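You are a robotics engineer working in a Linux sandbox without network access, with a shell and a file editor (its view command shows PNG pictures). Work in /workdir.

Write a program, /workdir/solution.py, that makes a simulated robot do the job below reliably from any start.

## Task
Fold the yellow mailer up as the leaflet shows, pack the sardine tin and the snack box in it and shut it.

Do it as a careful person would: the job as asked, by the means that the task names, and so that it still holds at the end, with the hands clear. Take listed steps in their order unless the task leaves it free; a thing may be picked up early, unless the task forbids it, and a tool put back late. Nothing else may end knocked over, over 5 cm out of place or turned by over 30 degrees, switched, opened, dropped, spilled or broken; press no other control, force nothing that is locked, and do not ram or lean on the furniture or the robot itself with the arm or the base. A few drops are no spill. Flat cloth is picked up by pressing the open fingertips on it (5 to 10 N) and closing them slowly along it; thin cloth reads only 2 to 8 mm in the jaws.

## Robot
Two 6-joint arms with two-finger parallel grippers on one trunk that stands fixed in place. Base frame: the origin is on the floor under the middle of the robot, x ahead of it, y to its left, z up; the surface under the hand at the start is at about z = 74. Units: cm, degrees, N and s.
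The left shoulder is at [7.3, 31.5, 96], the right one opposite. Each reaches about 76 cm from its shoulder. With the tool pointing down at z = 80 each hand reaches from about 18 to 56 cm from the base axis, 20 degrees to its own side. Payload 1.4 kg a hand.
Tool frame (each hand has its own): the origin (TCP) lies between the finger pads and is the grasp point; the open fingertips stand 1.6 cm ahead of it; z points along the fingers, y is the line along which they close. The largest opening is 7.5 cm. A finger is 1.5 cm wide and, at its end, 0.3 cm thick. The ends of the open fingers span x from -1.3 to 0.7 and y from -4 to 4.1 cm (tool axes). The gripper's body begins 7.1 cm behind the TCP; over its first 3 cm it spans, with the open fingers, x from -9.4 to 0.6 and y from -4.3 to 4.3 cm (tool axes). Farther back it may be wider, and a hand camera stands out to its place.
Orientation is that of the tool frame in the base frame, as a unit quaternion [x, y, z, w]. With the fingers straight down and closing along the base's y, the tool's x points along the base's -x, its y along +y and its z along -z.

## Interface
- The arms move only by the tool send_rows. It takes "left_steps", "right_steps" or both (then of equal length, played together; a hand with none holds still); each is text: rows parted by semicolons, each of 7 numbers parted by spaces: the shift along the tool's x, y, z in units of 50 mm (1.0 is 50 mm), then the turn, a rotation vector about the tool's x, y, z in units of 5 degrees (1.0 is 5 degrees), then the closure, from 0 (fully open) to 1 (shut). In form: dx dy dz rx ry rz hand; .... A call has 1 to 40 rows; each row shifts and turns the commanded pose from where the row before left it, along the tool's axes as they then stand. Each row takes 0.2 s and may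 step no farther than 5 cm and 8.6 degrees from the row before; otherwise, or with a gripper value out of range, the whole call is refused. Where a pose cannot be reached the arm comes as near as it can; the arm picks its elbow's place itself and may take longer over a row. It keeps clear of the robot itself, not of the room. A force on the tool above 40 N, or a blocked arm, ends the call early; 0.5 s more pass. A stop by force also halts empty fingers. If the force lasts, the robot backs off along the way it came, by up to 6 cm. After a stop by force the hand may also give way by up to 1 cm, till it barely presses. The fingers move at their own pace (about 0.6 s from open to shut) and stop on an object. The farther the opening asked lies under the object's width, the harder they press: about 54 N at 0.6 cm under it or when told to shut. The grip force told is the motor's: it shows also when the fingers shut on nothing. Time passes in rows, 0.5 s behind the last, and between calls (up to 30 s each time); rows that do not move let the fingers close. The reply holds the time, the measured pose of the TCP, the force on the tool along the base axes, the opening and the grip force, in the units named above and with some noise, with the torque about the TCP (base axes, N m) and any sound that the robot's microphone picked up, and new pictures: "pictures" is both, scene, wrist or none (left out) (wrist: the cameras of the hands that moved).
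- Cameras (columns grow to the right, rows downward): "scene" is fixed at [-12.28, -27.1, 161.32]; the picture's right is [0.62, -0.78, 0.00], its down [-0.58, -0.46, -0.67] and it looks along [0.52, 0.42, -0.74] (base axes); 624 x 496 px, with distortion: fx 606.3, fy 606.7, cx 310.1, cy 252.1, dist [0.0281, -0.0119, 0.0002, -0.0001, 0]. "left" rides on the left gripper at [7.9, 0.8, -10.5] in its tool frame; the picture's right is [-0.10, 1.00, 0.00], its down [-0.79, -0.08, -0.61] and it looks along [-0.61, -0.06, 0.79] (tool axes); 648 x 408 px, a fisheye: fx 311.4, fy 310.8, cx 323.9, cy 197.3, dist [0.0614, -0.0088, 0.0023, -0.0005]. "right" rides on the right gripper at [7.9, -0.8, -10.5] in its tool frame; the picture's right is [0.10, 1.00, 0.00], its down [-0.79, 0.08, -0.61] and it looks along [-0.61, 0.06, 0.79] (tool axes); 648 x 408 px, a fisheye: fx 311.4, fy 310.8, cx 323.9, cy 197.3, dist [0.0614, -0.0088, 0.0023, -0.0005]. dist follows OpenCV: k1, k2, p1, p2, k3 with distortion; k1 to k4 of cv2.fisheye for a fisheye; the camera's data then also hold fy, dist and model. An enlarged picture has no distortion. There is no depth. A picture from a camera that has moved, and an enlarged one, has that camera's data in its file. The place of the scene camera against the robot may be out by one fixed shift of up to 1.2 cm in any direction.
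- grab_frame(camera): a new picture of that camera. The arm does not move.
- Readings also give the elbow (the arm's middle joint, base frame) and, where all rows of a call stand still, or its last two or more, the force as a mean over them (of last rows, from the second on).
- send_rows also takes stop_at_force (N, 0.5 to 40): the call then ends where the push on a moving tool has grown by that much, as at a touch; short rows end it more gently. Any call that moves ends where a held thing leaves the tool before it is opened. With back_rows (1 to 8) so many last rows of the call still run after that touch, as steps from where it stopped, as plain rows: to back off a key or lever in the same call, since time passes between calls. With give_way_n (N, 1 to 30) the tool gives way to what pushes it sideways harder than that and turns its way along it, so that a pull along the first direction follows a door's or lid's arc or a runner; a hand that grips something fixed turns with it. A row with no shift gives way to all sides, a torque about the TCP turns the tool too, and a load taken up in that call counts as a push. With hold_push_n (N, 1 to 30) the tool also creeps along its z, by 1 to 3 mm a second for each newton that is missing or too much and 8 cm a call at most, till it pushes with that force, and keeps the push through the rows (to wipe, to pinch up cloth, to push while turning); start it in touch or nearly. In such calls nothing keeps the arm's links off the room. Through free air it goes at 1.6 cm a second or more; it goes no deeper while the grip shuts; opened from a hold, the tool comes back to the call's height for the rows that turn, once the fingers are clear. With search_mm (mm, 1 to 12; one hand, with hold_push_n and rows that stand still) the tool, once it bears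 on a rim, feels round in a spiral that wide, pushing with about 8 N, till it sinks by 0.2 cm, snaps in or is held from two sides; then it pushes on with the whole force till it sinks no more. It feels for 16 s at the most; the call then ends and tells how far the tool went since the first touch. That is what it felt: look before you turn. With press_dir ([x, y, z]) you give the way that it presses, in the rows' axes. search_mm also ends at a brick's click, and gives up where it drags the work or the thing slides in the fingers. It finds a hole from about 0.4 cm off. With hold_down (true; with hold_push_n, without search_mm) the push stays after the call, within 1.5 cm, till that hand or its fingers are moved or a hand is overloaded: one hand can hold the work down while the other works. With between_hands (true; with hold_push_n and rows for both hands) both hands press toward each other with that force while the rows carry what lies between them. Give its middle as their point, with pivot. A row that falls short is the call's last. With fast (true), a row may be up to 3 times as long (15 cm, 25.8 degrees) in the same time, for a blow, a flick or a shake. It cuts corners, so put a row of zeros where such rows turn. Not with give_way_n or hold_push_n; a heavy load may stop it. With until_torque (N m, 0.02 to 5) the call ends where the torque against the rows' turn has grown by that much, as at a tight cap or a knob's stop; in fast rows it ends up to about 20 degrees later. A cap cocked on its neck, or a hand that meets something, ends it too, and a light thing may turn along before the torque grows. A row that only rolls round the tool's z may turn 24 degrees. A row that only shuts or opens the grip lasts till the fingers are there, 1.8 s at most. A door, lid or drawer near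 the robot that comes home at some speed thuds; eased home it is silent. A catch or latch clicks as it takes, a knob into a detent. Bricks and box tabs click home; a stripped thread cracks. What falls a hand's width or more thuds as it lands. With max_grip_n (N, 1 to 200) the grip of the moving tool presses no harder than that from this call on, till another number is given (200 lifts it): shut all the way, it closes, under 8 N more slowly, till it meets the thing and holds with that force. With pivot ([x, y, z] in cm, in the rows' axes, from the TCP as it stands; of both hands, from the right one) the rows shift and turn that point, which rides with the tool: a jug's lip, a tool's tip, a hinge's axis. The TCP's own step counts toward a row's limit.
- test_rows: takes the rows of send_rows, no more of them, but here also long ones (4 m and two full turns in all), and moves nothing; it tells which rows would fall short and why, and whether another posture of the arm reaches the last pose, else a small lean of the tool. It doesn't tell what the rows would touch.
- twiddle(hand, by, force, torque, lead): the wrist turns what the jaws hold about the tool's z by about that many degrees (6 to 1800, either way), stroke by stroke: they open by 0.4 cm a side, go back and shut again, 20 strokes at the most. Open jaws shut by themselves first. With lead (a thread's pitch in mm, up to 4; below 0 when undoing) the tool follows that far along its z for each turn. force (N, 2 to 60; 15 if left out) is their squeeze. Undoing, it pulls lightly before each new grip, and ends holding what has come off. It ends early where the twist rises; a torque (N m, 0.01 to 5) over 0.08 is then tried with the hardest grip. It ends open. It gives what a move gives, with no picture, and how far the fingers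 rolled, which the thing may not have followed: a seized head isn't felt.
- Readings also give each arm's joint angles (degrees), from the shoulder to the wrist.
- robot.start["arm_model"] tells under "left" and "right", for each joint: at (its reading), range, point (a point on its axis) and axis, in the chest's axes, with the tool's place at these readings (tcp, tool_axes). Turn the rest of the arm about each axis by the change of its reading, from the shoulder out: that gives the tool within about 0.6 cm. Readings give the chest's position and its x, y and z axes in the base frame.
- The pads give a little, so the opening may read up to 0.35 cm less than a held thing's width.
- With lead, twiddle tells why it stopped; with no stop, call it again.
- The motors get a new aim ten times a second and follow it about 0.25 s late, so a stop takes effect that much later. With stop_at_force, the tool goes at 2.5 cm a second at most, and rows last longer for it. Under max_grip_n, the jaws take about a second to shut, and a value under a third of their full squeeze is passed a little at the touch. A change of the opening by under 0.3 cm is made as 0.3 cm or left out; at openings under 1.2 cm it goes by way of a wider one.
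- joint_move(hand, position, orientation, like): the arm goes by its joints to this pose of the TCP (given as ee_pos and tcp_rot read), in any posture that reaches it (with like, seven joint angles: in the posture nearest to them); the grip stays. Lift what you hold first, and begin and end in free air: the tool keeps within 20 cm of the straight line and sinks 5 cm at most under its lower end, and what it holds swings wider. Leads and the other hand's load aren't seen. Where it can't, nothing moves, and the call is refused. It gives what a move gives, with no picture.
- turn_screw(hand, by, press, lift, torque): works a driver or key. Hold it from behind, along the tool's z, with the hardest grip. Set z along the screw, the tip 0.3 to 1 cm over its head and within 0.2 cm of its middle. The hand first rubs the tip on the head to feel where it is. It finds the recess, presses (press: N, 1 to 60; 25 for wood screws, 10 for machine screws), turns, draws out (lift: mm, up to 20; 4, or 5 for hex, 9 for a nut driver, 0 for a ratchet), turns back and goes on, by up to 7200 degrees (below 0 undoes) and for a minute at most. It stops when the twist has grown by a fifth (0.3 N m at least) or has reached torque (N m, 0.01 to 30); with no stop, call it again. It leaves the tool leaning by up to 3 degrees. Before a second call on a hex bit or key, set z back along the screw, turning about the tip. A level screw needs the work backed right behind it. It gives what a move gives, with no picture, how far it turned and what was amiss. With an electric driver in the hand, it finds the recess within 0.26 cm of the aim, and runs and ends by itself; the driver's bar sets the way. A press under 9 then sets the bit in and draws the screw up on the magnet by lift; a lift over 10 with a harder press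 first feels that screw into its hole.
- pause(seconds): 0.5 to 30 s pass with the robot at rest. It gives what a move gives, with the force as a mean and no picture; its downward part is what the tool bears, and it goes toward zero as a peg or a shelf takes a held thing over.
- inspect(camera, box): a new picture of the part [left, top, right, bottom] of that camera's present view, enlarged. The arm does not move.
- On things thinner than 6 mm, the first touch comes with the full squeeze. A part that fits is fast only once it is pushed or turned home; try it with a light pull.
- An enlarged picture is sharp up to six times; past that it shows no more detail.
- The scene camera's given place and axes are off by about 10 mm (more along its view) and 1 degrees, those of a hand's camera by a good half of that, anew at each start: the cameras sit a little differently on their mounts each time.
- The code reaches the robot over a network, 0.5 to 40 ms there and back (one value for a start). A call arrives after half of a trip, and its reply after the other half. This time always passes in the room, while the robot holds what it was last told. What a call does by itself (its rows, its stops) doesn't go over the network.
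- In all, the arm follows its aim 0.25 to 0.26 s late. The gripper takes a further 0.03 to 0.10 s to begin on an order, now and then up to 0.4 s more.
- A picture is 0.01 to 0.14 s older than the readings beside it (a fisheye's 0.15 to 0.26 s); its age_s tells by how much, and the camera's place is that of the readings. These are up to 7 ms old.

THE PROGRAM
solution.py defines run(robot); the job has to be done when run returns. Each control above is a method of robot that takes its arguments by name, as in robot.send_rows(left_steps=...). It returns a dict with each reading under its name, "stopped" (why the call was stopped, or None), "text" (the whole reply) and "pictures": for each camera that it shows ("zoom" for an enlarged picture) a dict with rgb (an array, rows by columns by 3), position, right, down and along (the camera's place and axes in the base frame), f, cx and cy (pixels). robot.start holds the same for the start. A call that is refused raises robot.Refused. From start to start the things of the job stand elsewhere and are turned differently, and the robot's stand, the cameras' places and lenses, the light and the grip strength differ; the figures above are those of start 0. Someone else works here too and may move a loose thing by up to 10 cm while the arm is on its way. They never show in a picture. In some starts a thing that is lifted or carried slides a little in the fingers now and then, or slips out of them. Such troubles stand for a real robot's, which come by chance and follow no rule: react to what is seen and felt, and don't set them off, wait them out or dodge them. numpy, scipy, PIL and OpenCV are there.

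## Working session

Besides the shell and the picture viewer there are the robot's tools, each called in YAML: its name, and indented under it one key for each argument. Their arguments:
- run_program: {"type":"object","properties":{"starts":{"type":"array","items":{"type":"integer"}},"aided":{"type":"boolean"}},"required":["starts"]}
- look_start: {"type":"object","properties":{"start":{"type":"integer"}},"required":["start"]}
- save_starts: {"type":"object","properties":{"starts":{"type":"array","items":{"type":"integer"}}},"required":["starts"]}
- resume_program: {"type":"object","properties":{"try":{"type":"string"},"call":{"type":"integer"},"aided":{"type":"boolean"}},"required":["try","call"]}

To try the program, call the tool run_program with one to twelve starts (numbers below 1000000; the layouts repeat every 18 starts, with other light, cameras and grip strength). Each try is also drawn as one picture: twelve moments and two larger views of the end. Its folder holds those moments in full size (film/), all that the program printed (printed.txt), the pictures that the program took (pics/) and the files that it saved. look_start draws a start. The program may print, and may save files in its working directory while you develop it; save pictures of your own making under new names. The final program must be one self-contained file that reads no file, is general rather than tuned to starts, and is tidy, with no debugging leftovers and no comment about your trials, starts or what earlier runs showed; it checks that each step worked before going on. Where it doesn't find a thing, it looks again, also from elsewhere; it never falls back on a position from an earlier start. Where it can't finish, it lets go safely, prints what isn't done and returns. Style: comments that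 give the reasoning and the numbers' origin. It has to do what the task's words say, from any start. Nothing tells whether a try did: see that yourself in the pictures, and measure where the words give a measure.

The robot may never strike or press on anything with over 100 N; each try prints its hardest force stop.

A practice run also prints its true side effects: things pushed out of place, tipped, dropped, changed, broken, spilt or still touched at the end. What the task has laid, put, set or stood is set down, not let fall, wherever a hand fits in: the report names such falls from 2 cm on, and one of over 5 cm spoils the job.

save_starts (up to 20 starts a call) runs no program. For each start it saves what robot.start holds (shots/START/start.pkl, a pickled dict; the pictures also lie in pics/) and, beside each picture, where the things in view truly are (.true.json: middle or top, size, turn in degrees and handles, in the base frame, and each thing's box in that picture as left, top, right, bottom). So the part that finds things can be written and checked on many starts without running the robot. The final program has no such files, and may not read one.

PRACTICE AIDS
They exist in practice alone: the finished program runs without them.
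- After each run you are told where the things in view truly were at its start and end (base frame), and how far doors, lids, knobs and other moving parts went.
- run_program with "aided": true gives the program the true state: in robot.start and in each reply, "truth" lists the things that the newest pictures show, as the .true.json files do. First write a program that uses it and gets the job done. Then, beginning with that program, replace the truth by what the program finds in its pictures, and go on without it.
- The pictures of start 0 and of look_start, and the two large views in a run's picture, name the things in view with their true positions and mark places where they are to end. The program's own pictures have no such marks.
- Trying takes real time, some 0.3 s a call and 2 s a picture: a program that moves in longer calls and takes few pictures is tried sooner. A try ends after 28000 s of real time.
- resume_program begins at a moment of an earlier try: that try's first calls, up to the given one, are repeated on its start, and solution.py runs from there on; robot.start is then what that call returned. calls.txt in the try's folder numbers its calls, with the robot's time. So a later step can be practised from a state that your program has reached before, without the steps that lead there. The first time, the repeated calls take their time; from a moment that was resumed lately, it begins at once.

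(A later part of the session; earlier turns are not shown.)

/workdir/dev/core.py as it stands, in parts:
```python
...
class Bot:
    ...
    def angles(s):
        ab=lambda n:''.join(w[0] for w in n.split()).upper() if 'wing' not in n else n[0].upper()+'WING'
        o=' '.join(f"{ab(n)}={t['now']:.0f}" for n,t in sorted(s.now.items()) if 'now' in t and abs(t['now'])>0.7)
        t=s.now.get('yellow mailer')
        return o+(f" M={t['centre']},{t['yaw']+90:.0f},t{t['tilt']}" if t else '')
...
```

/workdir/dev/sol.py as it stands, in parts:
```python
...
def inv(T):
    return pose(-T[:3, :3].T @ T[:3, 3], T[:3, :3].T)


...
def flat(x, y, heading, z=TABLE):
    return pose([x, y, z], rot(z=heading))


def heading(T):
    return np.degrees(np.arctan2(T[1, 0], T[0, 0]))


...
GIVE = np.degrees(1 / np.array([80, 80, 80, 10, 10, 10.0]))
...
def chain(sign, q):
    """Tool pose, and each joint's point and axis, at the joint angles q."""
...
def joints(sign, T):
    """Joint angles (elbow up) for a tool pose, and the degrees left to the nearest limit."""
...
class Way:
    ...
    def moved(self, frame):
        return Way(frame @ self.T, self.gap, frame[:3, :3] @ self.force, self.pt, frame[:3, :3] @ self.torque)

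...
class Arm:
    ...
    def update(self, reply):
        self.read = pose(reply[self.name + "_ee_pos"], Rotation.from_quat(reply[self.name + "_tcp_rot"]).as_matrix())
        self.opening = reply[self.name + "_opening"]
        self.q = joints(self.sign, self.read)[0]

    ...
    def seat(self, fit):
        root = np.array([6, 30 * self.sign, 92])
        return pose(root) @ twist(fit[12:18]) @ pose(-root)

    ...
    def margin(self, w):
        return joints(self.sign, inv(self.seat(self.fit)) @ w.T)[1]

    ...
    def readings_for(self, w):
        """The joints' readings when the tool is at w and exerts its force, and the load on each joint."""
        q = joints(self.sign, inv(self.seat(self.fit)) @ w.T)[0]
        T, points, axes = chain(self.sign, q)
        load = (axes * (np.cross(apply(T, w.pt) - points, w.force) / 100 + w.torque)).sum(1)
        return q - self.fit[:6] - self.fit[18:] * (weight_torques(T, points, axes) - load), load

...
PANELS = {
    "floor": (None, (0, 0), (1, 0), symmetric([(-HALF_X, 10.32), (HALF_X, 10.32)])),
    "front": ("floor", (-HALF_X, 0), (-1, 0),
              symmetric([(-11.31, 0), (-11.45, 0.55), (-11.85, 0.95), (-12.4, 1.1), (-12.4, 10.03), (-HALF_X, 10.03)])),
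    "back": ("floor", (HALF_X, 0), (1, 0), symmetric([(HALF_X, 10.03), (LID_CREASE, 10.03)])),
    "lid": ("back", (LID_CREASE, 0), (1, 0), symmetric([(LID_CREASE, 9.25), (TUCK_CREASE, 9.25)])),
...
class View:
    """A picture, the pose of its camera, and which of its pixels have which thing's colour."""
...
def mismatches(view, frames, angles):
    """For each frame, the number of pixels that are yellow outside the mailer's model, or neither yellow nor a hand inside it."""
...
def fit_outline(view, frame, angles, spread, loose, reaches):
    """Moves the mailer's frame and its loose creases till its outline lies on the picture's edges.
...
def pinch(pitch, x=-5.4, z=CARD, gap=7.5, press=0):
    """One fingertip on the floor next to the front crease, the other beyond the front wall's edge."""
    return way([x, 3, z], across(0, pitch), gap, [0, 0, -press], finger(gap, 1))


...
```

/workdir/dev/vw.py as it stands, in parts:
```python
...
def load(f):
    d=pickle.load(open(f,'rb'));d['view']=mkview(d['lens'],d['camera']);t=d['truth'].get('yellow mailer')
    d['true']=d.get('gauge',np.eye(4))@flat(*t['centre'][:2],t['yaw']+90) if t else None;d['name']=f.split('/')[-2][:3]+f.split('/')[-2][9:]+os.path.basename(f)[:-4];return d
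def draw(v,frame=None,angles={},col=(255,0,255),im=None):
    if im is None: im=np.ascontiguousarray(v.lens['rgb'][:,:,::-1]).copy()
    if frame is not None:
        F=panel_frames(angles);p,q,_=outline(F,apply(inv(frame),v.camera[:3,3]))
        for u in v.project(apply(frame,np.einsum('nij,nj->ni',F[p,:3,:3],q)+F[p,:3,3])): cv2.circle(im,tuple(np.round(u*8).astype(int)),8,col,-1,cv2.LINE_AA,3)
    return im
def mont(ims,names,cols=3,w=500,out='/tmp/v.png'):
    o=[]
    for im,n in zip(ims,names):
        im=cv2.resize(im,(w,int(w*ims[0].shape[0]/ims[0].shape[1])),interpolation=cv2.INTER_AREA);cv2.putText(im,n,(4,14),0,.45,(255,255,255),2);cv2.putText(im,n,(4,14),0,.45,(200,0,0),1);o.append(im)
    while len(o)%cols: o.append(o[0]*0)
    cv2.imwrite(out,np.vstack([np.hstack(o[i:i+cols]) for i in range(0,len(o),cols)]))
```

run_program:
  starts: [103,105]
  aided: true

```text
start 103: the program ran to its end; ended at 995 s after 700 calls; force stops 0; side effects: none; picture: runs/089_start103/film.png
truly, at the start (base frame, cm): yellow mailer middle [43.0, 4.7, 74.1], turned -115.0 degrees; sardine tin middle [59.8, 37.2, 75.0], turned -148.0 degrees; yellow mailer inside top [43.4, 4.5, 74.3], turned -115.0 degrees; snack box middle [44.7, -26.7, 75.0], turned 133.0 degrees; yellow mailer right front ear middle [29.4, -3.1, 74.1], turned to -0.0 degrees (shut 90.0, open 0.0); yellow mailer right wall top middle [35.9, -10.8, 74.1], turned to 0.0 degrees (shut 90.0, open 0.0); yellow mailer right inner wall middle [34.5, -13.9, 74.1], turned to 0.0 degrees (shut 90.0, open 0.0); yellow mailer right outer wall middle [37.4, -7.6, 74.1], turned to 0.0 degrees (shut 90.0, open 0.0); yellow mailer front wall middle [34.6, 8.5, 74.1], turned to 0.0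 degrees (shut 90.0, open 0.0); yellow mailer right back ear middle [46.0, -10.7, 74.1], turned to 0.0 degrees (shut 90.0, open 0.0); tomato paste can middle [60.2, 57.0, 78.3], turned -83.0 degrees; saltine stack middle [60.2, 48.2, 78.3], turned -83.0 degrees; yellow mailer back wall middle [51.5, 0.8, 74.1], turned to -0.0 degrees (shut 90.0, open 0.0); yellow mailer right lid wing middle [55.1, -13.6, 74.1], turned to 0.0 degrees (shut 90.0, open 0.0); yellow mailer left front ear middle [40.0, 20.1, 74.1], turned to -0.0 degrees (shut 90.0, open 0.0); yellow mailer left outer wall middle [48.7, 16.9, 74.1], turned to 0.0 degrees (shut 90.0, open 0.0)
truly, at the end (base frame, cm): yellow mailer right wall top middle [40.1, -10.4, 80.5], turned to 89.9 degrees (shut 90.0, open 0.0); yellow mailer right outer wall middle [40.1, -10.8, 77.3], turned to 89.6 degrees (shut 90.0, open 0.0); yellow mailer right inner wall middle [40.2, -10.0, 77.4], turned to 89.4 degrees (shut 90.0, open 0.0); yellow mailer left wall top middle [41.3, 9.6, 80.5], turned to 90.3 degrees (shut 90.0, open 0.0); yellow mailer left outer wall middle [41.3, 9.9, 77.3], turned to 89.6 degrees (shut 90.0, open 0.0); saltine stack middle [60.2, 48.2, 78.3], turned -83.0 degrees; yellow mailer left lid wing middle [41.3, 8.6, 77.9], turned to 93.5 degrees (shut 90.0, open 0.0); tomato paste can middle [60.2, 57.0, 78.3], turned -83.0 degrees; drying sachet pack middle [64.2, -51.0, 79.2], turned -83.0 degrees; yellow mailer lid middle [40.8, -0.4, 80.2], turned to 91.1 degrees (shut 90.0, open 0.0); yellow mailer front wall middle [34.5, -0.1, 77.3], turned to 89.2 degrees (shut 90.0, open 0.0); yellow mailer tuck flap middle [34.8, -0.1, 77.2], turned to 88.5 degrees (shut 90.0, open 0.0); yellow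 mailer back wall middle [46.8, -0.8, 77.3], turned to 91.1 degrees (shut 90.0, open 0.0); salsa jar middle [69.0, 48.2, 78.0], turned -97.0 degrees
truly, parts that move: yellow mailer right front ear turns from 90 (shut) to 0 (open) degrees: -0 at the start, -0 to 157.2 on the way, 89.5 at the end; yellow mailer right wall top turns from 90 (shut) to 0 (open) degrees: 0 at the start, 0 to 90.6 on the way, 89.9 at the end; yellow mailer right inner wall turns from 90 (shut) to 0 (open) degrees: 0 at the start, 0 to 110 on the way, 89.4 at the end; yellow mailer right outer wall turns from 90 (shut) to 0 (open) degrees: 0 at the start, 0 to 90.4 on the way, 89.6 at the end; yellow mailer front wall turns from 90 (shut) to 0 (open) degrees: 0 at the start, 0 to 116.1 on the way, 89.2 at the end; yellow mailer right back ear turns from 90 (shut) to 0 (open) degrees: 0 at the start, -12 to 153.3 on the way, 89.6 at the end; yellow mailer back wall turns from 90 (shut) to 0 (open) degrees: -0 at the start, -0.2 to 141.7 on the way, 91.1 at the end; yellow mailer right lid wing turns from 90 (shut) to 0 (open) degrees: 0 at the start, 0 to 160 on the way, 93.4 at the end
Trying to lock the left wall: the left wall doesn't fold double.

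start 105: the program ran to its end; ended at 956 s after 672 calls; force stops 0; side effects: none; picture: runs/089_start105/film.png
truly, at the start (base frame, cm): yellow mailer middle [41.2, 0.2, 74.1], turned -81.0 degrees; sardine tin middle [54.1, 31.4, 75.0], turned -29.0 degrees; yellow mailer inside top [41.6, 0.2, 74.3], turned -81.0 degrees; snack box middle [59.5, -28.4, 75.0], turned 142.0 degrees; yellow mailer left front ear middle [30.2, 11.3, 74.1], turned to -0.0 degrees (shut 90.0, open 0.0); yellow mailer left outer wall middle [39.2, 13.5, 74.1], turned to 0.0 degrees (shut 90.0, open 0.0); yellow mailer left wall top middle [38.6, 17.0, 74.1], turned to 0.0 degrees (shut 90.0, open 0.0); yellow mailer left inner wall middle [38.1, 20.3, 74.1], turned to 0.0 degrees (shut 90.0, open 0.0); yellow mailer front wall middle [32.1, -1.3, 74.1], turned to 0.0 degrees (shut 90.0, open 0.0); yellow mailer left back ear middle [48.4, 14.2, 74.1], turned to 0.0 degrees (shut 90.0, open 0.0); yellow mailer back wall middle [50.5, 1.6, 74.1], turned to -0.0 degrees (shut 90.0, open 0.0); yellow mailer left lid wing middle [57.8, 14.4, 74.1], turned to 0.0 degrees (shut 90.0, open 0.0); yellow mailer right front ear middle [34.1, -13.8, 74.1], turned to -0.0 degrees (shut 90.0, open 0.0); yellow mailer right outer wall middle [43.3, -13.2, 74.1], turned to 0.0 degrees (shut 90.0, open 0.0); drying sachet pack middle [54.2, -51.0, 79.2], turned -83.0 degrees; yellow mailer lid middle [59.5, 3.0, 74.1], turned to -0.0 degrees (shut 90.0, open 0.0)
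truly, at the end (base frame, cm): saltine stack middle [50.2, 48.2, 78.3], turned -83.0 degrees; yellow mailer right wall top middle [40.2, -11.5, 80.5], turned to 89.9 degrees (shut 90.0, open 0.0); tomato paste can middle [50.2, 57.0, 78.3], turned -83.0 degrees; drying sachet pack middle [54.2, -51.0, 79.2], turned -83.0 degrees; yellow mailer right outer wall middle [40.2, -11.8, 77.3], turned to 89.6 degrees (shut 90.0, open 0.0); yellow mailer right inner wall middle [40.3, -11.1, 77.4], turned to 89.5 degrees (shut 90.0, open 0.0); salsa jar middle [59.0, 48.2, 78.0], turned -97.0 degrees; yellow mailer left wall top middle [42.8, 8.4, 80.5], turned to 89.1 degrees (shut 90.0, open 0.0); yellow mailer left outer wall middle [42.8, 8.7, 77.3], turned to 89.6 degrees (shut 90.0, open 0.0); yellow mailer left inner wall middle [42.7, 8.0, 77.4], turned to 90.3 degrees (shut 90.0, open 0.0); yellow mailer left lid wing middle [42.7, 7.5, 77.9], turned to 92.2 degrees (shut 90.0, open 0.0); bag clip pack middle [62.2, -48.5, 79.2], turned -86.0 degrees; saltine stack middle [59.0, 57.0, 78.3], turned -97.0 degrees; yellow mailer lid middle [41.5, -1.5, 80.2], turned to 91.2 degrees (shut 90.0, open 0.0); yellow mailer front wall middle [35.3, -0.7, 77.3], turned to 89.4 degrees (shut 90.0, open 0.0); yellow mailer tuck flap middle [35.6, -0.8, 77.2], turned to 88.4 degrees (shut 90.0, open 0.0)
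truly, parts that move: yellow mailer left front ear turns from 90 (shut) to 0 (open) degrees: -0 at the start, -0 to 155.3 on the way, 89.5 at the end; yellow mailer left outer wall turns from 90 (shut) to 0 (open) degrees: 0 at the start, 0 to 90.4 on the way, 89.6 at the end; yellow mailer left wall top turns from 90 (shut) to 0 (open) degrees: 0 at the start, 0 to 98.5 on the way, 89.1 at the end; yellow mailer left inner wall turns from 90 (shut) to 0 (open) degrees: 0 at the start, 0 to 109.4 on the way, 90.3 at the end; yellow mailer front wall turns from 90 (shut) to 0 (open) degrees: 0 at the start, 0 to 112.7 on the way, 89.4 at the end; yellow mailer left back ear turns from 90 (shut) to 0 (open) degrees: 0 at the start, -1.2 to 159.4 on the way, 89.6 at the end; yellow mailer back wall turns from 90 (shut) to 0 (open) degrees: -0 at the start, -0 to 142 on the way, 91 at the end; yellow mailer left lid wing turns from 90 (shut) to 0 (open) degrees: 0 at the start, -0.1 to 157 on the way, 92.2 at the end
```

```bash
cd /workdir; tail -42 runs/088_start103/calls.txt | awk '{printf "%s %s %s; ",$1,$2,substr($4,1,6)}'; echo; cat dev/dry.py | head -60; dev/sm 89 103 105 | grep -v 'SURVEY\|SHOWN\|ROOM'
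```

```text
172 223.3 grab_f; 173 224.8 send_r; 174 225.9 send_r; 175 225.9 grab_f; 176 228.2 send_r; 177 229.3 send_r; 178 229.3 grab_f; 179 232.5 send_r; 180 233.6 send_r; 181 233.6 grab_f; 182 235.2 send_r; 183 236.4 send_r; 184 236.4 grab_f; 185 238.2 send_r; 186 239.3 send_r; 187 239.3 grab_f; 188 242.3 send_r; 189 246.5 send_r; 190 247.6 send_r; 191 247.6 grab_f; 192 249.7 send_r; 193 250.4 send_r; 194 252.4 send_r; 195 253.5 send_r; 196 253.5 grab_f; 197 255.6 send_r; 198 257.5 send_r; 199 258.6 send_r; 200 258.6 grab_f; 201 260.7 send_r; 202 262.6 send_r; 203 263.7 send_r; 204 263.7 grab_f; 205 265.8 send_r; 206 267.9 send_r; 207 269.0 send_r; 208 269.0 grab_f; 209 271.0 send_r; 210 273.0 send_r; 211 274.1 send_r; 212 274.1 grab_f; 213 276.1 send_r; 
import sys;sys.path.insert(0,'/workdir/dev')
import sol,pickle,box as OB
from sol import *
np.set_printoptions(suppress=True,precision=1,linewidth=200)
class R: start=pickle.load(open('/workdir/shots/15/start.pkl','rb'))
rec=[];ctx=['',False]
_rows=Arm.rows_to
def rows_to(a,w):
    s=_rows(a,w);rec.append((a,w,ctx[0],ctx[1],J.box,dict(J.angles),J.other(a).aim,J.other(a).aim_q,a.aim_q,a.command));return s
Arm.rows_to=rows_to
Arm.true=lambda a:a.aim.T if hasattr(a,"aim") else a.read
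SPH=np.array([[np.cos(u)*np.cos(v),np.sin(u)*np.cos(v),np.sin(v)] for u in np.arange(0,6.28,.5) for v in(-1.57,-1,-.5,0,.5,1)])
def pts(a,w,q,d=.9):
    H=apply(w.T,OB.handpts(w.gap,d)[:,:3]);_,P,_=chain(a.sign,q)
    C=[P[4],P[3],(P[3]+P[4])/2]+[P[3]+(P[2]-P[3])*t for t in(.2,.4,.6,.8,1)]
    return H,np.concatenate([c+SPH*(4 if i<3 else 3.3) for i,c in enumerate(C)])
def pandist(n,Q):
    OB.PAN['_']=(0,0,0,PANELS[n][3]);return OB.pandist('_',Q)
class Dry(Job):
    def call(s,c,**k):
        for a in s.arms: a.opening=max(.22,a.aim.gap) if a.aim.gap!=2 else (6.5 if s.angles["front"]<25 else 4.3)
        s.clicks+=1
        for a in s.arms:
            if ctx[0].startswith('lock_side'): a.opening=.85
        return dict(text='',stopped=None)
    def move(s,plan,**k):
        f=sys._getframe(1);tr=False
        while f.f_code.co_name in('go','move','settle','jaws','reach','travel','rest','fly'): tr|=f.f_code.co_name=='fly';f=f.f_back
        ctx[:]=f'{f.f_code.co_name}:{f.f_lineno}',tr
        try: return super().move(plan,**k)
        except Trouble as e:
            print('TROUBLE',ctx[0],e,[[(joints(a.sign,w.T)[0].round().tolist()) for w in(ws if isinstance(ws,list) else [ws])] for a,ws in plan.items()])
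            for a,ws in plan.items(): a.aim=(ws[-1] if isinstance(ws,list) else ws);a.aim=a.aim.but(gap=a.aim.gap if a.aim.gap is not None else 3)
            return ''
    def look(s,a): pass
    def where(s,a,p=TIP): return apply(inv(s.box)@a.aim.T,p)
    def measure(s,*a): return True
def report(lim=1.5):
    from scipy.spatial import cKDTree
    out={}
    for a,w,tag,tr,B,A,ow,oq,q,C in rec:
        H,W=pts(a,w,q);o=out.setdefault((tag,a.name[0],round(B[1,3])),{});P=np.r_[H,W]
        def note(k,v,l):
            if v<l: o[k]=round(float(min(o.get(k,99),v)),1)
        note('ik',joints(a.sign,C)[1],5)
        Q=np.r_[apply(C,OB.handpts(w.gap,.9)[:,:3]),W];Q=Q[(Q[:,2]<88)&(np.abs(Q[:,1])<36)]
        if len(Q): note('body',Q[:,0].min(),18)
        note('other',cKDTree(np.concatenate(pts(J.other(a),ow,oq))).query(P)[0].min(),3)
        F=fold(A)
        for n in PANELS:
            if tr: note(n,pandist(n,apply(inv(B@F[n]),H)).min(),lim)
            note('W '+n,pandist(n,apply(inv(B@F[n]),W)).min(),1)
    for k,o in out.items():
        if o: print(k,o)
def sweep(sel=lambda t:True):
    Z=np.full((len(MAP_X),len(MAP_Y)),99.)
    for a,w,tag,tr,B,A,ow,oq,q,C in rec:
        if not sel(tag): continue
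        P=np.concatenate(pts(a,w,q,.6));i=np.round(P[:,0]-MAP_X[0]).astype(int);j=np.clip(np.round(P[:,1]-MAP_Y[0]).astype(int),0,150);np.minimum.at(Z,(i,j),P[:,2]-TABLE)
    return Z
== 103
  MEASURE err(-0.05,-0.07,-0.1) prior(0.5,0.1,-0) front 61>61.1/66.1 163 0.85
  MEASURE err(-0.14,0.02,-0.1) prior(-0.1,-0.1,-0) front 61>61.1/66.1 172 0.86
TROUBLE lock the left wall | the left wall doesn't fold double ['roll_side:1268', 'lock_side:1306']
  MEASURE err(-0.39,-0.01,-0.8) prior(0.2,-0.1,-0) back 87>87.9/88.8 left outer 48>1.1/0.2 left inner 55>-0.9/0.2 left top 35>6.6/0.3 118 0.67
DONE
END lW94 rW93 t 995
== 105
DONE
END rW94 t 956
```

```bash
cd /workdir; cat > /tmp/r.py <<'E'
import sys,pickle
sys.path.insert(0,'/workdir/dev')
from sol import *
np.set_printoptions(suppress=True,precision=1,linewidth=200)
S=pickle.load(open('/workdir/runs/089_start103/4.state','rb'));a=S['left']
print(a.fit,S['box'][:2,3],heading(S['box']))
for B in [(40,-2,50),(41.8,-2.2,49),(43,-4,50),(43,-2,40),(43,-2,60),(38,0,50),(38,0,60),(38,0,40)]:
    o=[]
    for w in (pinch(-4.5,z=9),pinch(-4.5,z=1),pinch(-4.5,press=25),pinch(28,press=19.4,gap=7),pinch(48,press=15.4,gap=6.5),pinch(0,press=10),pinch(0,z=9)):
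        w=w.moved(flat(*B));q,load=a.readings_for(w);qq=q+GIVE*load
        g=chain(1,qq)[0];o.append(f"{a.margin(w):.0f}/{joints(1,g)[1]:.0f}")
    print(B,*o, joints(1,inv(a.seat(a.fit))@pinch(-4.5,z=9).moved(flat(*B)).T)[0])
E
dev/py /tmp/r.py
```

```text
[-0.8  0.8  0.5 -3.1 -2.8 -2.5  0.1 -0.1  0.1  0.4  0.4 -0.4 -0.3  0.4  0.3 -0.1 -0.9 -0.2 -0.   0.1  0.1  0.9  1.6  0.7] [40.8 -1.8] 48.45569272193166
(40, -2, 50) 11/8 25/22 26/33 36/38 32/35 29/29 14/10 [-55.   62.9  42.1  76.8   3.7 -15.2]
(41.8, -2.2, 49) 6/3 19/18 19/23 30/33 23/26 23/25 9/6 [-53.6  68.6  31.1  82.    3.7 -12.8]
(43, -4, 50) -17/-5 -5/0 -4/0 14/17 7/8 0/0 -13/-4 [-53.6  77.6  13.8  90.3   3.7 -13.8]
(43, -2, 40) 13/10 27/24 28/33 20/23 -7/0 28/28 13/9 [-52.9  62.3  43.3  75.3   3.8  -3.1]
(43, -2, 60) -18/-6 -6/0 -6/0 33/36 39/40 1/1 -12/-5 [-51.5  77.7  13.8  90.9   3.5 -21.7]
(38, 0, 50) 20/17 33/30 34/41 42/44 38/41 36/37 22/18 [-55.6  53.   60.6  68.1   3.6 -15.8]
(38, 0, 60) 14/11 28/25 29/37 49/49 40/54 33/33 18/15 [-54.6  58.6  50.3  73.6   3.4 -24.8]
(38, 0, 40) 25/21 38/35 39/45 35/40 22/29 40/40 25/22 [-56.4  48.   69.8  63.3   3.8  -6.6]
```

```bash
cd /workdir; cat src/p3_vision.py; cat dev/vw.py; cat runs/088_start105/pics/704_right.json | head -c 600
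```

```text
# ---------------------------------------------------------------- seeing

def camera_pose(picture):
    axes = np.array([picture["right"], picture["down"], picture["along"]]).T
    return pose(picture["position"], Rotation.from_matrix(axes).as_matrix())


# The bench as a map: x and y of its cells, 1 cm each.
MAP_X, MAP_Y = np.arange(-10.0, 96), np.arange(-75.0, 76)


class View:
    """A picture, the pose of its camera, and which of its pixels have which thing's colour."""

    def __init__(self, picture, arm=None):
        self.lens, self.arm = picture, arm
        self.camera, self.q = (arm.camera(), arm.q) if arm else (camera_pose(picture), None)
        self.blank = None       # the flat blank's frame as this camera saw it, and at which of its places
        self.rgb = cv2.GaussianBlur(picture["rgb"].astype(np.float32), (0, 0), 0.7)
        self.rgb *= max(1, 200 / np.percentile(self.rgb.max(2), 95))            # a dim camera's picture is brightened
        hue, saturation, value = np.moveaxis(cv2.cvtColor(self.rgb, cv2.COLOR_RGB2HSV), -1, 0)
        self.yellow = (hue > 33) & (hue < 68) & (saturation > 0.55) & (value > 40)
        self.green = (hue > 80) & (hue < 175) & (saturation > 0.1) & (saturation < 0.6) & (value > 45)
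        self.blue = ((hue > 200) & (hue < 240) & (value > 70)) * saturation
        self.red = (((hue < 13) | (hue > 340)) & (value > 30)) * saturation
        self.dark = (value < 85) & ~(self.yellow | self.green)          # a hand, mostly

    def project(self, points, camera=None):
        x, y, z = np.moveaxis(apply(inv(self.camera if camera is None else camera), points), -1, 0)
        k, r = self.lens.get("dist", np.zeros(5)), np.hypot(x, y) + 1e-9
        if self.lens.get("model") == "fisheye":
            t = np.arctan2(r, z)
            scale = t * np.polyval([k[3], k[2], k[1], k[0], 1], t * t) / r
        else:
            z = np.maximum(z, 0.7 * r)          # what lies far outside stays outside
            scale = np.polyval([k[1], k[0], 1], (r / z) ** 2) / z
        f = self.lens["f"]
        return np.stack([f * x * scale + self.lens["cx"], self.lens.get("fy", f) * y * scale + self.lens["cy"]], -1)

    def at(self, layer, points):
        """The layer's values where the points show; 0 outside the picture."""
        return self.at_pixels(layer, self.project(points))

    @staticmethod
    def at_pixels(layer, u):
        return map_coordinates(layer.astype(np.float32), [u[..., 1], u[..., 0]], order=1)

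    def from_above(self, layer, z=TABLE, xs=MAP_X, ys=MAP_Y):
        return self.at(layer, np.stack([*np.meshgrid(xs, ys, indexing="ij"), np.full((len(xs), len(ys)), z)], -1))


def footprint(frame, xs=MAP_X, ys=MAP_Y):
    """The cells that the flat blank covers."""
    return panel_at(apply(inv(frame), np.stack([*np.meshgrid(xs, ys, indexing="ij"), np.zeros((len(xs), len(ys)))], -1))) >= 0


def draw_panels():
    """The flat blank at 20 pixels a cm, each panel drawn with its number."""
    image = np.full((1400, 1400), -1, np.int16)
    for number, (*_, outline) in enumerate(PANELS.values()):
        cv2.fillPoly(image, [np.round(np.array(outline)[:, ::-1] * 20 + 700).astype(np.int32)], number)
    return image


def panel_at(points):
    i = np.clip(np.round(points[..., :2] * 20 + 700), 0, 1399).astype(int)
    return PANEL_IMAGE[i[..., 0], i[..., 1]]


def edge_samples():
    """Points every 0.6 cm along all panels' edges: panel's number, point, direction, outward direction."""
    found = []
    for number, (*_, outline) in enumerate(PANELS.values()):
        corners = np.c_[outline, np.zeros(len(outline))]
        sense = np.sign(np.cross(corners, np.roll(corners, -1, 0))[:, 2].sum())
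        for a, b in zip(corners, np.roll(corners, -1, 0)):
            along = (b - a) / length(b - a)
            for t in np.linspace(0, 1, int(length(b - a) / 0.6) + 2)[1:-1]:
                found.append((number, a + t * (b - a), along, sense * np.cross(along, [0, 0, 1])))
    return [np.array(column) for column in zip(*found)]


PANEL_IMAGE = draw_panels()
EDGE_PANEL, EDGE_POINT, EDGE_ALONG, EDGE_OUT = edge_samples()


def find_blank(views, near=None):
    """The flat blank's frame to 1 cm and 2 degrees: its shape is to be yellow, a band round it not."""
    seen = np.clip(sum(v.from_above(1.0 * v.yellow - v.green, TABLE + CARD) for v in views), -1, 1).astype(np.float32)
    cells, best = np.arange(-34.0, 35), (-np.inf,)
    for angle in np.arange(-180, 180, 4) if near is None else heading(near) + np.arange(-30, 31, 3):
        inside = footprint(flat(0, 0, angle), cells, cells).astype(np.float32)
        score = cv2.filter2D(seen, -1, 2 * inside - cv2.dilate(inside, np.ones((7, 7))), borderType=cv2.BORDER_CONSTANT)
        i, j = np.unravel_index(score.argmax(), score.shape)
        best = max(best, (score[i, j] / inside.sum(), MAP_X[i], MAP_Y[j], angle))
    return flat(*best[1:]) if best[0] > 0.4 else None


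class Item:
    """One of the goods. Both are 2 cm high; patch is the size of what has its colour, seen from above."""

    def __init__(self, name, colour, patch, width, grip, coloured_sides):
        self.name, self.colour, self.patch, self.width, self.grip = name, colour, patch, width, grip
        self.coloured_sides, self.frame = coloured_sides, None


def colour_patches(view, colour, z):
    """Outlines, seen from above at the height z, of what has the colour fully or, as under glare, faintly."""
    xs, ys = np.arange(12, 85, 0.15), np.arange(-65, 75, 0.15)
    strength = view.from_above(getattr(view, colour), z, xs, ys)
    for least in (0.33, 0.14):
        mask = cv2.morphologyEx((strength > least).astype(np.uint8), cv2.MORPH_OPEN, np.ones((3, 3)))
        for contour in cv2.findContours(cv2.morphologyEx(mask, cv2.MORPH_CLOSE, np.ones((9, 9))), cv2.RETR_EXTERNAL,
                                        cv2.CHAIN_APPROX_SIMPLE)[0]:
            j, i, columns, rows = cv2.boundingRect(contour)
            if 25 < cv2.contourArea(contour) * 0.15 ** 2 < 200 and (strength[i:i + rows, j:j + columns] > 0.33).mean() > 0.08:
                yield (cv2.convexHull(contour)[:, 0, ::-1] * 0.15 + [xs[0], ys[0]]).astype(np.float32)


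def find_item(view, item, level=0.0, expected=False):
    """The item's frame, with X along it, and how doubtful that is, by its size and distance; None if it doesn't show whole."""
    eye, z, found = view.camera[:3, 3], TABLE + level + 2, []
    for shape in colour_patches(view, item.colour, z):
        if item.coloured_sides:         # the top is where the outline, laid on the top's and on the foot's level, overlaps
            foot = (eye[:2] + (shape - eye[:2]) * (eye[2] - z + 2) / (eye[2] - z)).astype(np.float32)
            area, shape = cv2.intersectConvexConvex(shape, foot)
            if area < 20:
                continue
        (x, y), (a, b), angle = cv2.minAreaRect(shape)
        frame = flat(x, y, angle if a > b else angle + 90, TABLE + level)
        off = max(abs(max(a, b) - item.patch[0]), abs(min(a, b) - item.patch[1]))
        if expected and length(item.frame[:2, 3] - [x, y]) < 7:
            off /= 2
        else:
            # A can's side may have the same size and colour, but its lid, not the bench, shows behind it.
            around = [[7.2 * np.clip(1.5 * cosd(t), -1, 1), 4 * np.clip(1.5 * sind(t), -1, 1), 2] for t in range(0, 360, 9)]
            usual = view.green | view.yellow | view.dark | (getattr(view, item.colour) > 0.33)
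            off += 5 * (1 - view.at(usual, apply(frame, around)).mean()) + 9 * (length(eye[:2] - [x, y]) > 1.7 * (eye[2] - z))
        if off < 0.8 + 0.012 * length(eye - frame[:3, 3]):
            found.append((off + length(eye - frame[:3, 3]) / 30, frame))
    return min(found, key=lambda f: f[0])[::-1] if found else None


def panel_frames(angles):
    placed = fold(angles)
    return np.array([placed[name] for name in PANELS])


def outline(frames, eye):
    """The edge samples that stand against the background as seen from the eye (mailer's frame)."""
    F = frames[EDGE_PANEL]
    along, out = (np.einsum("nij,nj->ni", F[:, :3, :3], v) for v in (EDGE_ALONG, EDGE_OUT))
    ray = np.einsum("nij,nj->ni", F[:, :3, :3], EDGE_POINT) + F[:, :3, 3] - eye
    facing = (ray * F[:, :3, 2]).sum(1) / length(ray)
    flat_points = EDGE_POINT + np.outer(facing < 0, [0, 0, CARD])        # on the face that is seen
    ray += F[:, :3, 2] * flat_points[:, 2:]
    side = np.cross(ray, along)
    side *= (np.sign((side * out).sum(1)) / length(side))[:, None]
    free = np.abs(facing) > 0.2
    for number, frame in enumerate(frames):
        start = apply(inv(frame), eye)
        for offset in (0.35, 0.8):
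            d = (ray + offset * side) @ frame[:3, :3]
            t = (CARD / 2 - start[2]) / (d[:, 2] + 1e-9)
            free &= (t < 0) | (panel_at(start + t[:, None] * d) != number)
    return EDGE_PANEL[free], flat_points[free], side[free]


def mismatches(view, frames, angles):
    """For each frame, the number of pixels that are yellow outside the mailer's model, or neither yellow nor a hand inside it."""
    F = panel_frames(angles)[EDGE_PANEL]
    points = np.einsum("nij,nj->ni", F[:, :3, :3], EDGE_POINT + [0, 0, CARD / 2]) + F[:, :3, 3]
    gain, counts = (~(view.yellow | view.dark)).astype(np.int8) - view.yellow, []
    for frame in frames:
        inside, pixels = np.zeros(gain.shape, np.uint8), np.round(view.project(apply(frame, points))).astype(np.int32)
        for number in range(len(PANELS)):
            cv2.fillPoly(inside, [pixels[EDGE_PANEL == number]], 1)
        counts.append(gain[inside.view(bool)].sum(dtype=int))
    return np.array(counts) + view.yellow.sum()


def scan_angles(view, frame, angles, creases):
    """Tries each crease at every 8 degrees. Where the picture doesn't tell, it keeps its expected angle."""
    for name in creases:
        best = min((angles[name], *range(0, 105, 8)),
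                   key=lambda a: mismatches(view, [frame], {**angles, name: a})[0] + 150 * (a != angles[name]))
        angles = {**angles, name: best}
    return angles


def find_edges(view, pixels, normals, reach):
    """Where, within reach along each normal, the card's yellow ends against something that is no hand."""
    s = np.arange(-reach - 4, reach + 4.01, 0.5)
    line = pixels[:, None] + s[None, :, None] * normals[:, None]
    R, G, B = (map_coordinates(view.rgb[..., c], [line[..., 1], line[..., 0]], order=1, cval=np.nan) for c in range(3))
    yellow = np.minimum(R, G) - B
    inner, outer = np.s_[:, :-16], np.s_[:, 16:]
    drop = np.nan_to_num(yellow[:, 6:-10] - yellow[:, 10:-6]) * (yellow[inner] > 35) * (yellow[outer] < 0.35 * yellow[inner])
    drop *= (G[outer] > 0.45 * G[inner]) | (G[outer] > 1.15 * R[outer])
    k, i = np.clip(drop.argmax(1), 1, drop.shape[1] - 2), np.arange(len(pixels))
    a, b, c = drop[i, k - 1], drop[i, k], drop[i, k + 1]
    found = (b > 14) & (a > 0) & (c > 0) & (b >= a) & (b >= c)
    return pixels + (s[8:-8][k] + 0.25 * (a - c) / np.where(found, a - 2 * b + c - 1e-6, 1))[:, None] * normals, found


# count: how many of the outline's points lie on an edge in the picture; share: of all that are in sight.
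Fit = namedtuple("Fit", "frame angles count share")


def fit_outline(view, frame, angles, spread, loose, reaches):
    """Moves the mailer's frame and its loose creases till its outline lies on the picture's edges.

    spread (x, y, z, three turns) and loose {crease: degrees} tell how far off these may be."""
    x, spread = np.zeros(6 + len(loose)), np.r_[spread, list(loose.values())]

    def model(x):
        return frame @ twist(x[:6]), {**angles, **{name: angles[name] + d for name, d in zip(loose, x[6:])}}

    def show(x, panels, points, shift=0):
        moved, turned = model(x)
        F = panel_frames(turned)[panels]
        return view.project(apply(moved, np.einsum("nij,nj->ni", F[:, :3, :3], points) + F[:, :3, 3] + shift))

    for reach in reaches:
        moved, turned = model(x)
        panels, points, sides = outline(panel_frames(turned), apply(inv(moved), view.camera[:3, 3]))
        pixels = show(x, panels, points)
        normals = show(x, panels, points, 0.05 * sides) - pixels
        normals /= length(normals)[:, None]
        edges, found = find_edges(view, pixels, normals, reach)
        in_sight = np.minimum(*(view.at_pixels(~view.dark, pixels + k * normals) for k in (-4, 5))) > 0.5
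        panels, points, edges, normals = panels[found], points[found], edges[found], normals[found]
        soft = max(0.5, reach / 6)
        for _ in range(4):          # Gauss-Newton; points far off count less
            pixels = show(x, panels, points)
            miss = ((edges - pixels) * normals).sum(1)
            J = np.array([((show(x + 0.01 * e, panels, points) - pixels) * normals).sum(1) / 0.01 for e in np.eye(len(x))]).T
            weight = 1 / (1 + (miss / soft) ** 2) / (3 * soft) ** 2         # neighbouring points err together
            H = J.T @ (J * weight[:, None]) + np.diag(spread ** -2.0)
            x = x + np.linalg.solve(H, J.T @ (weight * miss) - x / spread ** 2)
    count = int((np.abs(miss) < 1.5).sum())
    return Fit(*model(x), count, count / max(1, (in_sight | found).sum()))


def find_fingertips(views, mount, opening):
    """Each open finger's end in the tool frame and in the picture. Of all the pictures only the fingers stay dark."""
    bright, tips = np.percentile([v.rgb[..., 1] for v in views], 75, axis=0).astype(np.float32), []
    for sign in (1, -1):
        point = np.array([0.65, sign * (opening / 2 + 0.1), 1.55])
        u, v = np.round(views[0].project(point, mount)).astype(int)
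        patch = cv2.resize(bright[v - 32:v + 40, u - 34:u + 34], None, fx=6, fy=6)
        blobs = cv2.connectedComponents((patch < (np.percentile(patch[-40:], 15) + np.median(patch[:60])) / 2).astype(np.uint8))[1]
        if blobs[-1].any():
            finger = blobs == np.bincount(blobs[-1][blobs[-1] > 0]).argmax()
            row = np.flatnonzero(finger.any(1))[0]
            column = np.nonzero(finger[row:row + 12])[1].mean()
            tips.append((point, np.array([u - 34 + (column + 0.5) / 6 - 0.5, v - 32 + row / 6 - 0.5])))
    return tips


def calibrate(arms, views, places):
    """Fits both arms to what their cameras saw of the blank, and gives the blank's places more exactly."""
    views = {arm: [view for view in views if view.arm is arm] for arm in arms}
    tips = {arm: find_fingertips(views[arm], arm.mount, 7.5) for arm in arms}
    weights = {view: weight_torques(*chain(arm.sign, view.q)) for arm in arms for view in views[arm]}

    def blanks(x):
        return [frame @ flat(*d, 0) for frame, d in zip(places, x[48:].reshape(-1, 3))]

    def misses(x):
        out, where = [0.1 * x[48:]], blanks(x)
        for arm, fit in zip(arms, x[:48].reshape(2, 24)):
            mount = arm.mount @ twist(fit[6:12])
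            for view in views[arm]:
                if view.blank:
                    D = inv(arm.model(view.q, weights[view], fit)) @ where[view.blank[1]] @ inv(mount @ view.blank[0])
                    out += [D[:3, 3] / 0.06, np.degrees(cv2.Rodrigues(D[:3, :3])[0].ravel()) / 0.15]
            out += [(fit - FIT_MEAN) / FIT_SPREAD] + [(views[arm][0].project(p, mount) - pixel) / 0.5 for p, pixel in tips[arm]]
        return np.concatenate(out)

    best = least_squares(misses, np.concatenate([arm.fit for arm in arms] + [np.zeros(3 * len(places))]),
                         loss="soft_l1", f_scale=3, max_nfev=15)
    calibrate.rms = np.sqrt(np.mean(best.fun ** 2))  # DEV
    if np.mean(best.fun ** 2) > 4:
        raise Trouble("the views of the blank don't agree")
    for arm, fit in zip(arms, best.x[:48].reshape(2, 24)):
        arm.refit(fit)
        for view in views[arm]:
            view.camera = arm.model(view.q, weights[view], fit) @ arm.mount @ twist(fit[6:12])
    return blanks(best.x)
import sys,glob,pickle,os;sys.path.insert(0,'/workdir/dev')
from sol import *
np.set_printoptions(suppress=True,precision=2,linewidth=220)
def mkview(l,c):
    v=View(l);v.camera=c;return v
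def load(f):
    d=pickle.load(open(f,'rb'));d['view']=mkview(d['lens'],d['camera']);t=d['truth'].get('yellow mailer')
    d['true']=d.get('gauge',np.eye(4))@flat(*t['centre'][:2],t['yaw']+90) if t else None;d['name']=f.split('/')[-2][:3]+f.split('/')[-2][9:]+os.path.basename(f)[:-4];return d
def draw(v,frame=None,angles={},col=(255,0,255),im=None):
    if im is None: im=np.ascontiguousarray(v.lens['rgb'][:,:,::-1]).copy()
    if frame is not None:
        F=panel_frames(angles);p,q,_=outline(F,apply(inv(frame),v.camera[:3,3]))
        for u in v.project(apply(frame,np.einsum('nij,nj->ni',F[p,:3,:3],q)+F[p,:3,3])): cv2.circle(im,tuple(np.round(u*8).astype(int)),8,col,-1,cv2.LINE_AA,3)
    return im
def mont(ims,names,cols=3,w=500,out='/tmp/v.png'):
    o=[]
    for im,n in zip(ims,names):
        im=cv2.resize(im,(w,int(w*ims[0].shape[0]/ims[0].shape[1])),interpolation=cv2.INTER_AREA);cv2.putText(im,n,(4,14),0,.45,(255,255,255),2);cv2.putText(im,n,(4,14),0,.45,(200,0,0),1);o.append(im)
    while len(o)%cols: o.append(o[0]*0)
    cv2.imwrite(out,np.vstack([np.hstack(o[i:i+cols]) for i in range(0,len(o),cols)]))
{"position": [28.98, -19.96, 100.88], "right": [-0.846, 0.5331, 0.0051], "down": [0.2013, 0.3106, 0.9289], "along": [0.4936, 0.787, -0.3701], "f": 311.4, "cx": 323.9, "cy": 197.3, "fy": 310.8, "dist": [0.0614, -0.0088, 0.0023, -0.0005], "model": "fisheye", "age_s": 0.228}
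```

```bash
cd /workdir; cat > /tmp/w.py <<'E'
import sys,json;sys.path.insert(0,'/workdir/dev')
from vw import *
def pic(d,n):
    j=json.load(open(f'/workdir/runs/{d}/pics/{n}.json'));j['rgb']=cv2.imread(f'/workdir/runs/{d}/pics/{n}.png')[:,:,::-1].copy();return View(j)
A={n:90. for n in PANELS};A.update(lid=0,tuck=0,back=89.5);A['left wing']=A['right wing']=93
ims=[];names=[]
for n in('704_right','711_left','726_left'):
    v=pic('088_start105',n);a=dict(A);a['tuck']=41*(n[:3]=='726')
    around=[flat(x,y,h) for x in np.arange(37,44.1,1) for y in np.arange(-5,3,1) for h in (-12,-8,-4,0)]
    f=around[mismatches(v,around,a).argmin()]
    fit=fit_outline(v,f,a,[2,2,2,4,4,5],{'lid':3},(32,16,8,4))
    print(n,fit.count,round(fit.share,2),[ (w,int(mismatches(v,[fit.frame],{**fit.angles,'left wing':w})[0])) for w in range(60,110,5)])
    fit=fit_outline(v,fit.frame,fit.angles,[2,2,2,4,4,5],{'lid':3,'left wing':10,'right wing':10},(8,4));print({k:round(fit.angles[k]) for k in('lid','left wing','right wing')})
    ims.append(draw(v,fit.frame,fit.angles));names.append(n)
mont(ims,names,3,640)
E
dev/py /tmp/w.py
```

```text
704_right 1 0.01 [(60, 52162), (65, 52162), (70, 52162), (75, 52162), (80, 52162), (85, 52162), (90, 52162), (95, 52162), (100, 52162), (105, 52162)]
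{'lid': 0, 'left wing': 93, 'right wing': 93}
711_left 1 0.01 [(60, 53156), (65, 53156), (70, 53156), (75, 53156), (80, 53156), (85, 53156), (90, 53156), (95, 53156), (100, 53156), (105, 53156)]
{'lid': 0, 'left wing': 93, 'right wing': 93}
726_left 1 0.01 [(60, 48208), (65, 48208), (70, 48208), (75, 48208), (80, 48208), (85, 48208), (90, 48208), (95, 48208), (100, 48208), (105, 48208)]
{'lid': 0, 'left wing': 93, 'right wing': 93}
```

View /tmp/v.png

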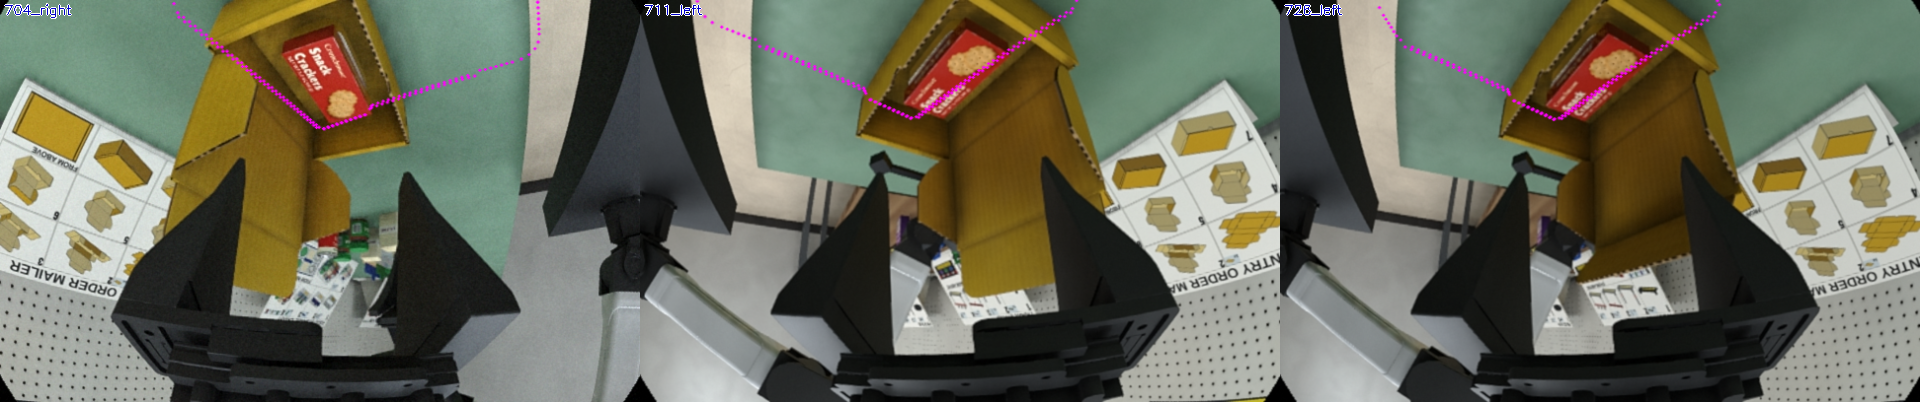

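```bash
cd /workdir; sed -i 's/A.update(lid=0,/A.update(floor=0,lid=0,/' /tmp/w.py; dev/py /tmp/w.py
```

```text
704_right 151 0.81 [(60, 12170), (65, 12113), (70, 12097), (75, 12107), (80, 12097), (85, 12112), (90, 12188), (95, 12293), (100, 12401), (105, 12525)]
{'lid': 0, 'left wing': 80, 'right wing': 96}
711_left 181 0.77 [(60, 10775), (65, 10135), (70, 9928), (75, 9928), (80, 9926), (85, 9926), (90, 9925), (95, 9927), (100, 9927), (105, 9927)]
{'lid': 2, 'left wing': 95, 'right wing': 92}
726_left 157 0.67 [(60, 10355), (65, 9742), (70, 9713), (75, 9712), (80, 9712), (85, 9712), (90, 9711), (95, 9711), (100, 9711), (105, 9713)]
{'lid': 2, 'left wing': 95, 'right wing': 92}
```

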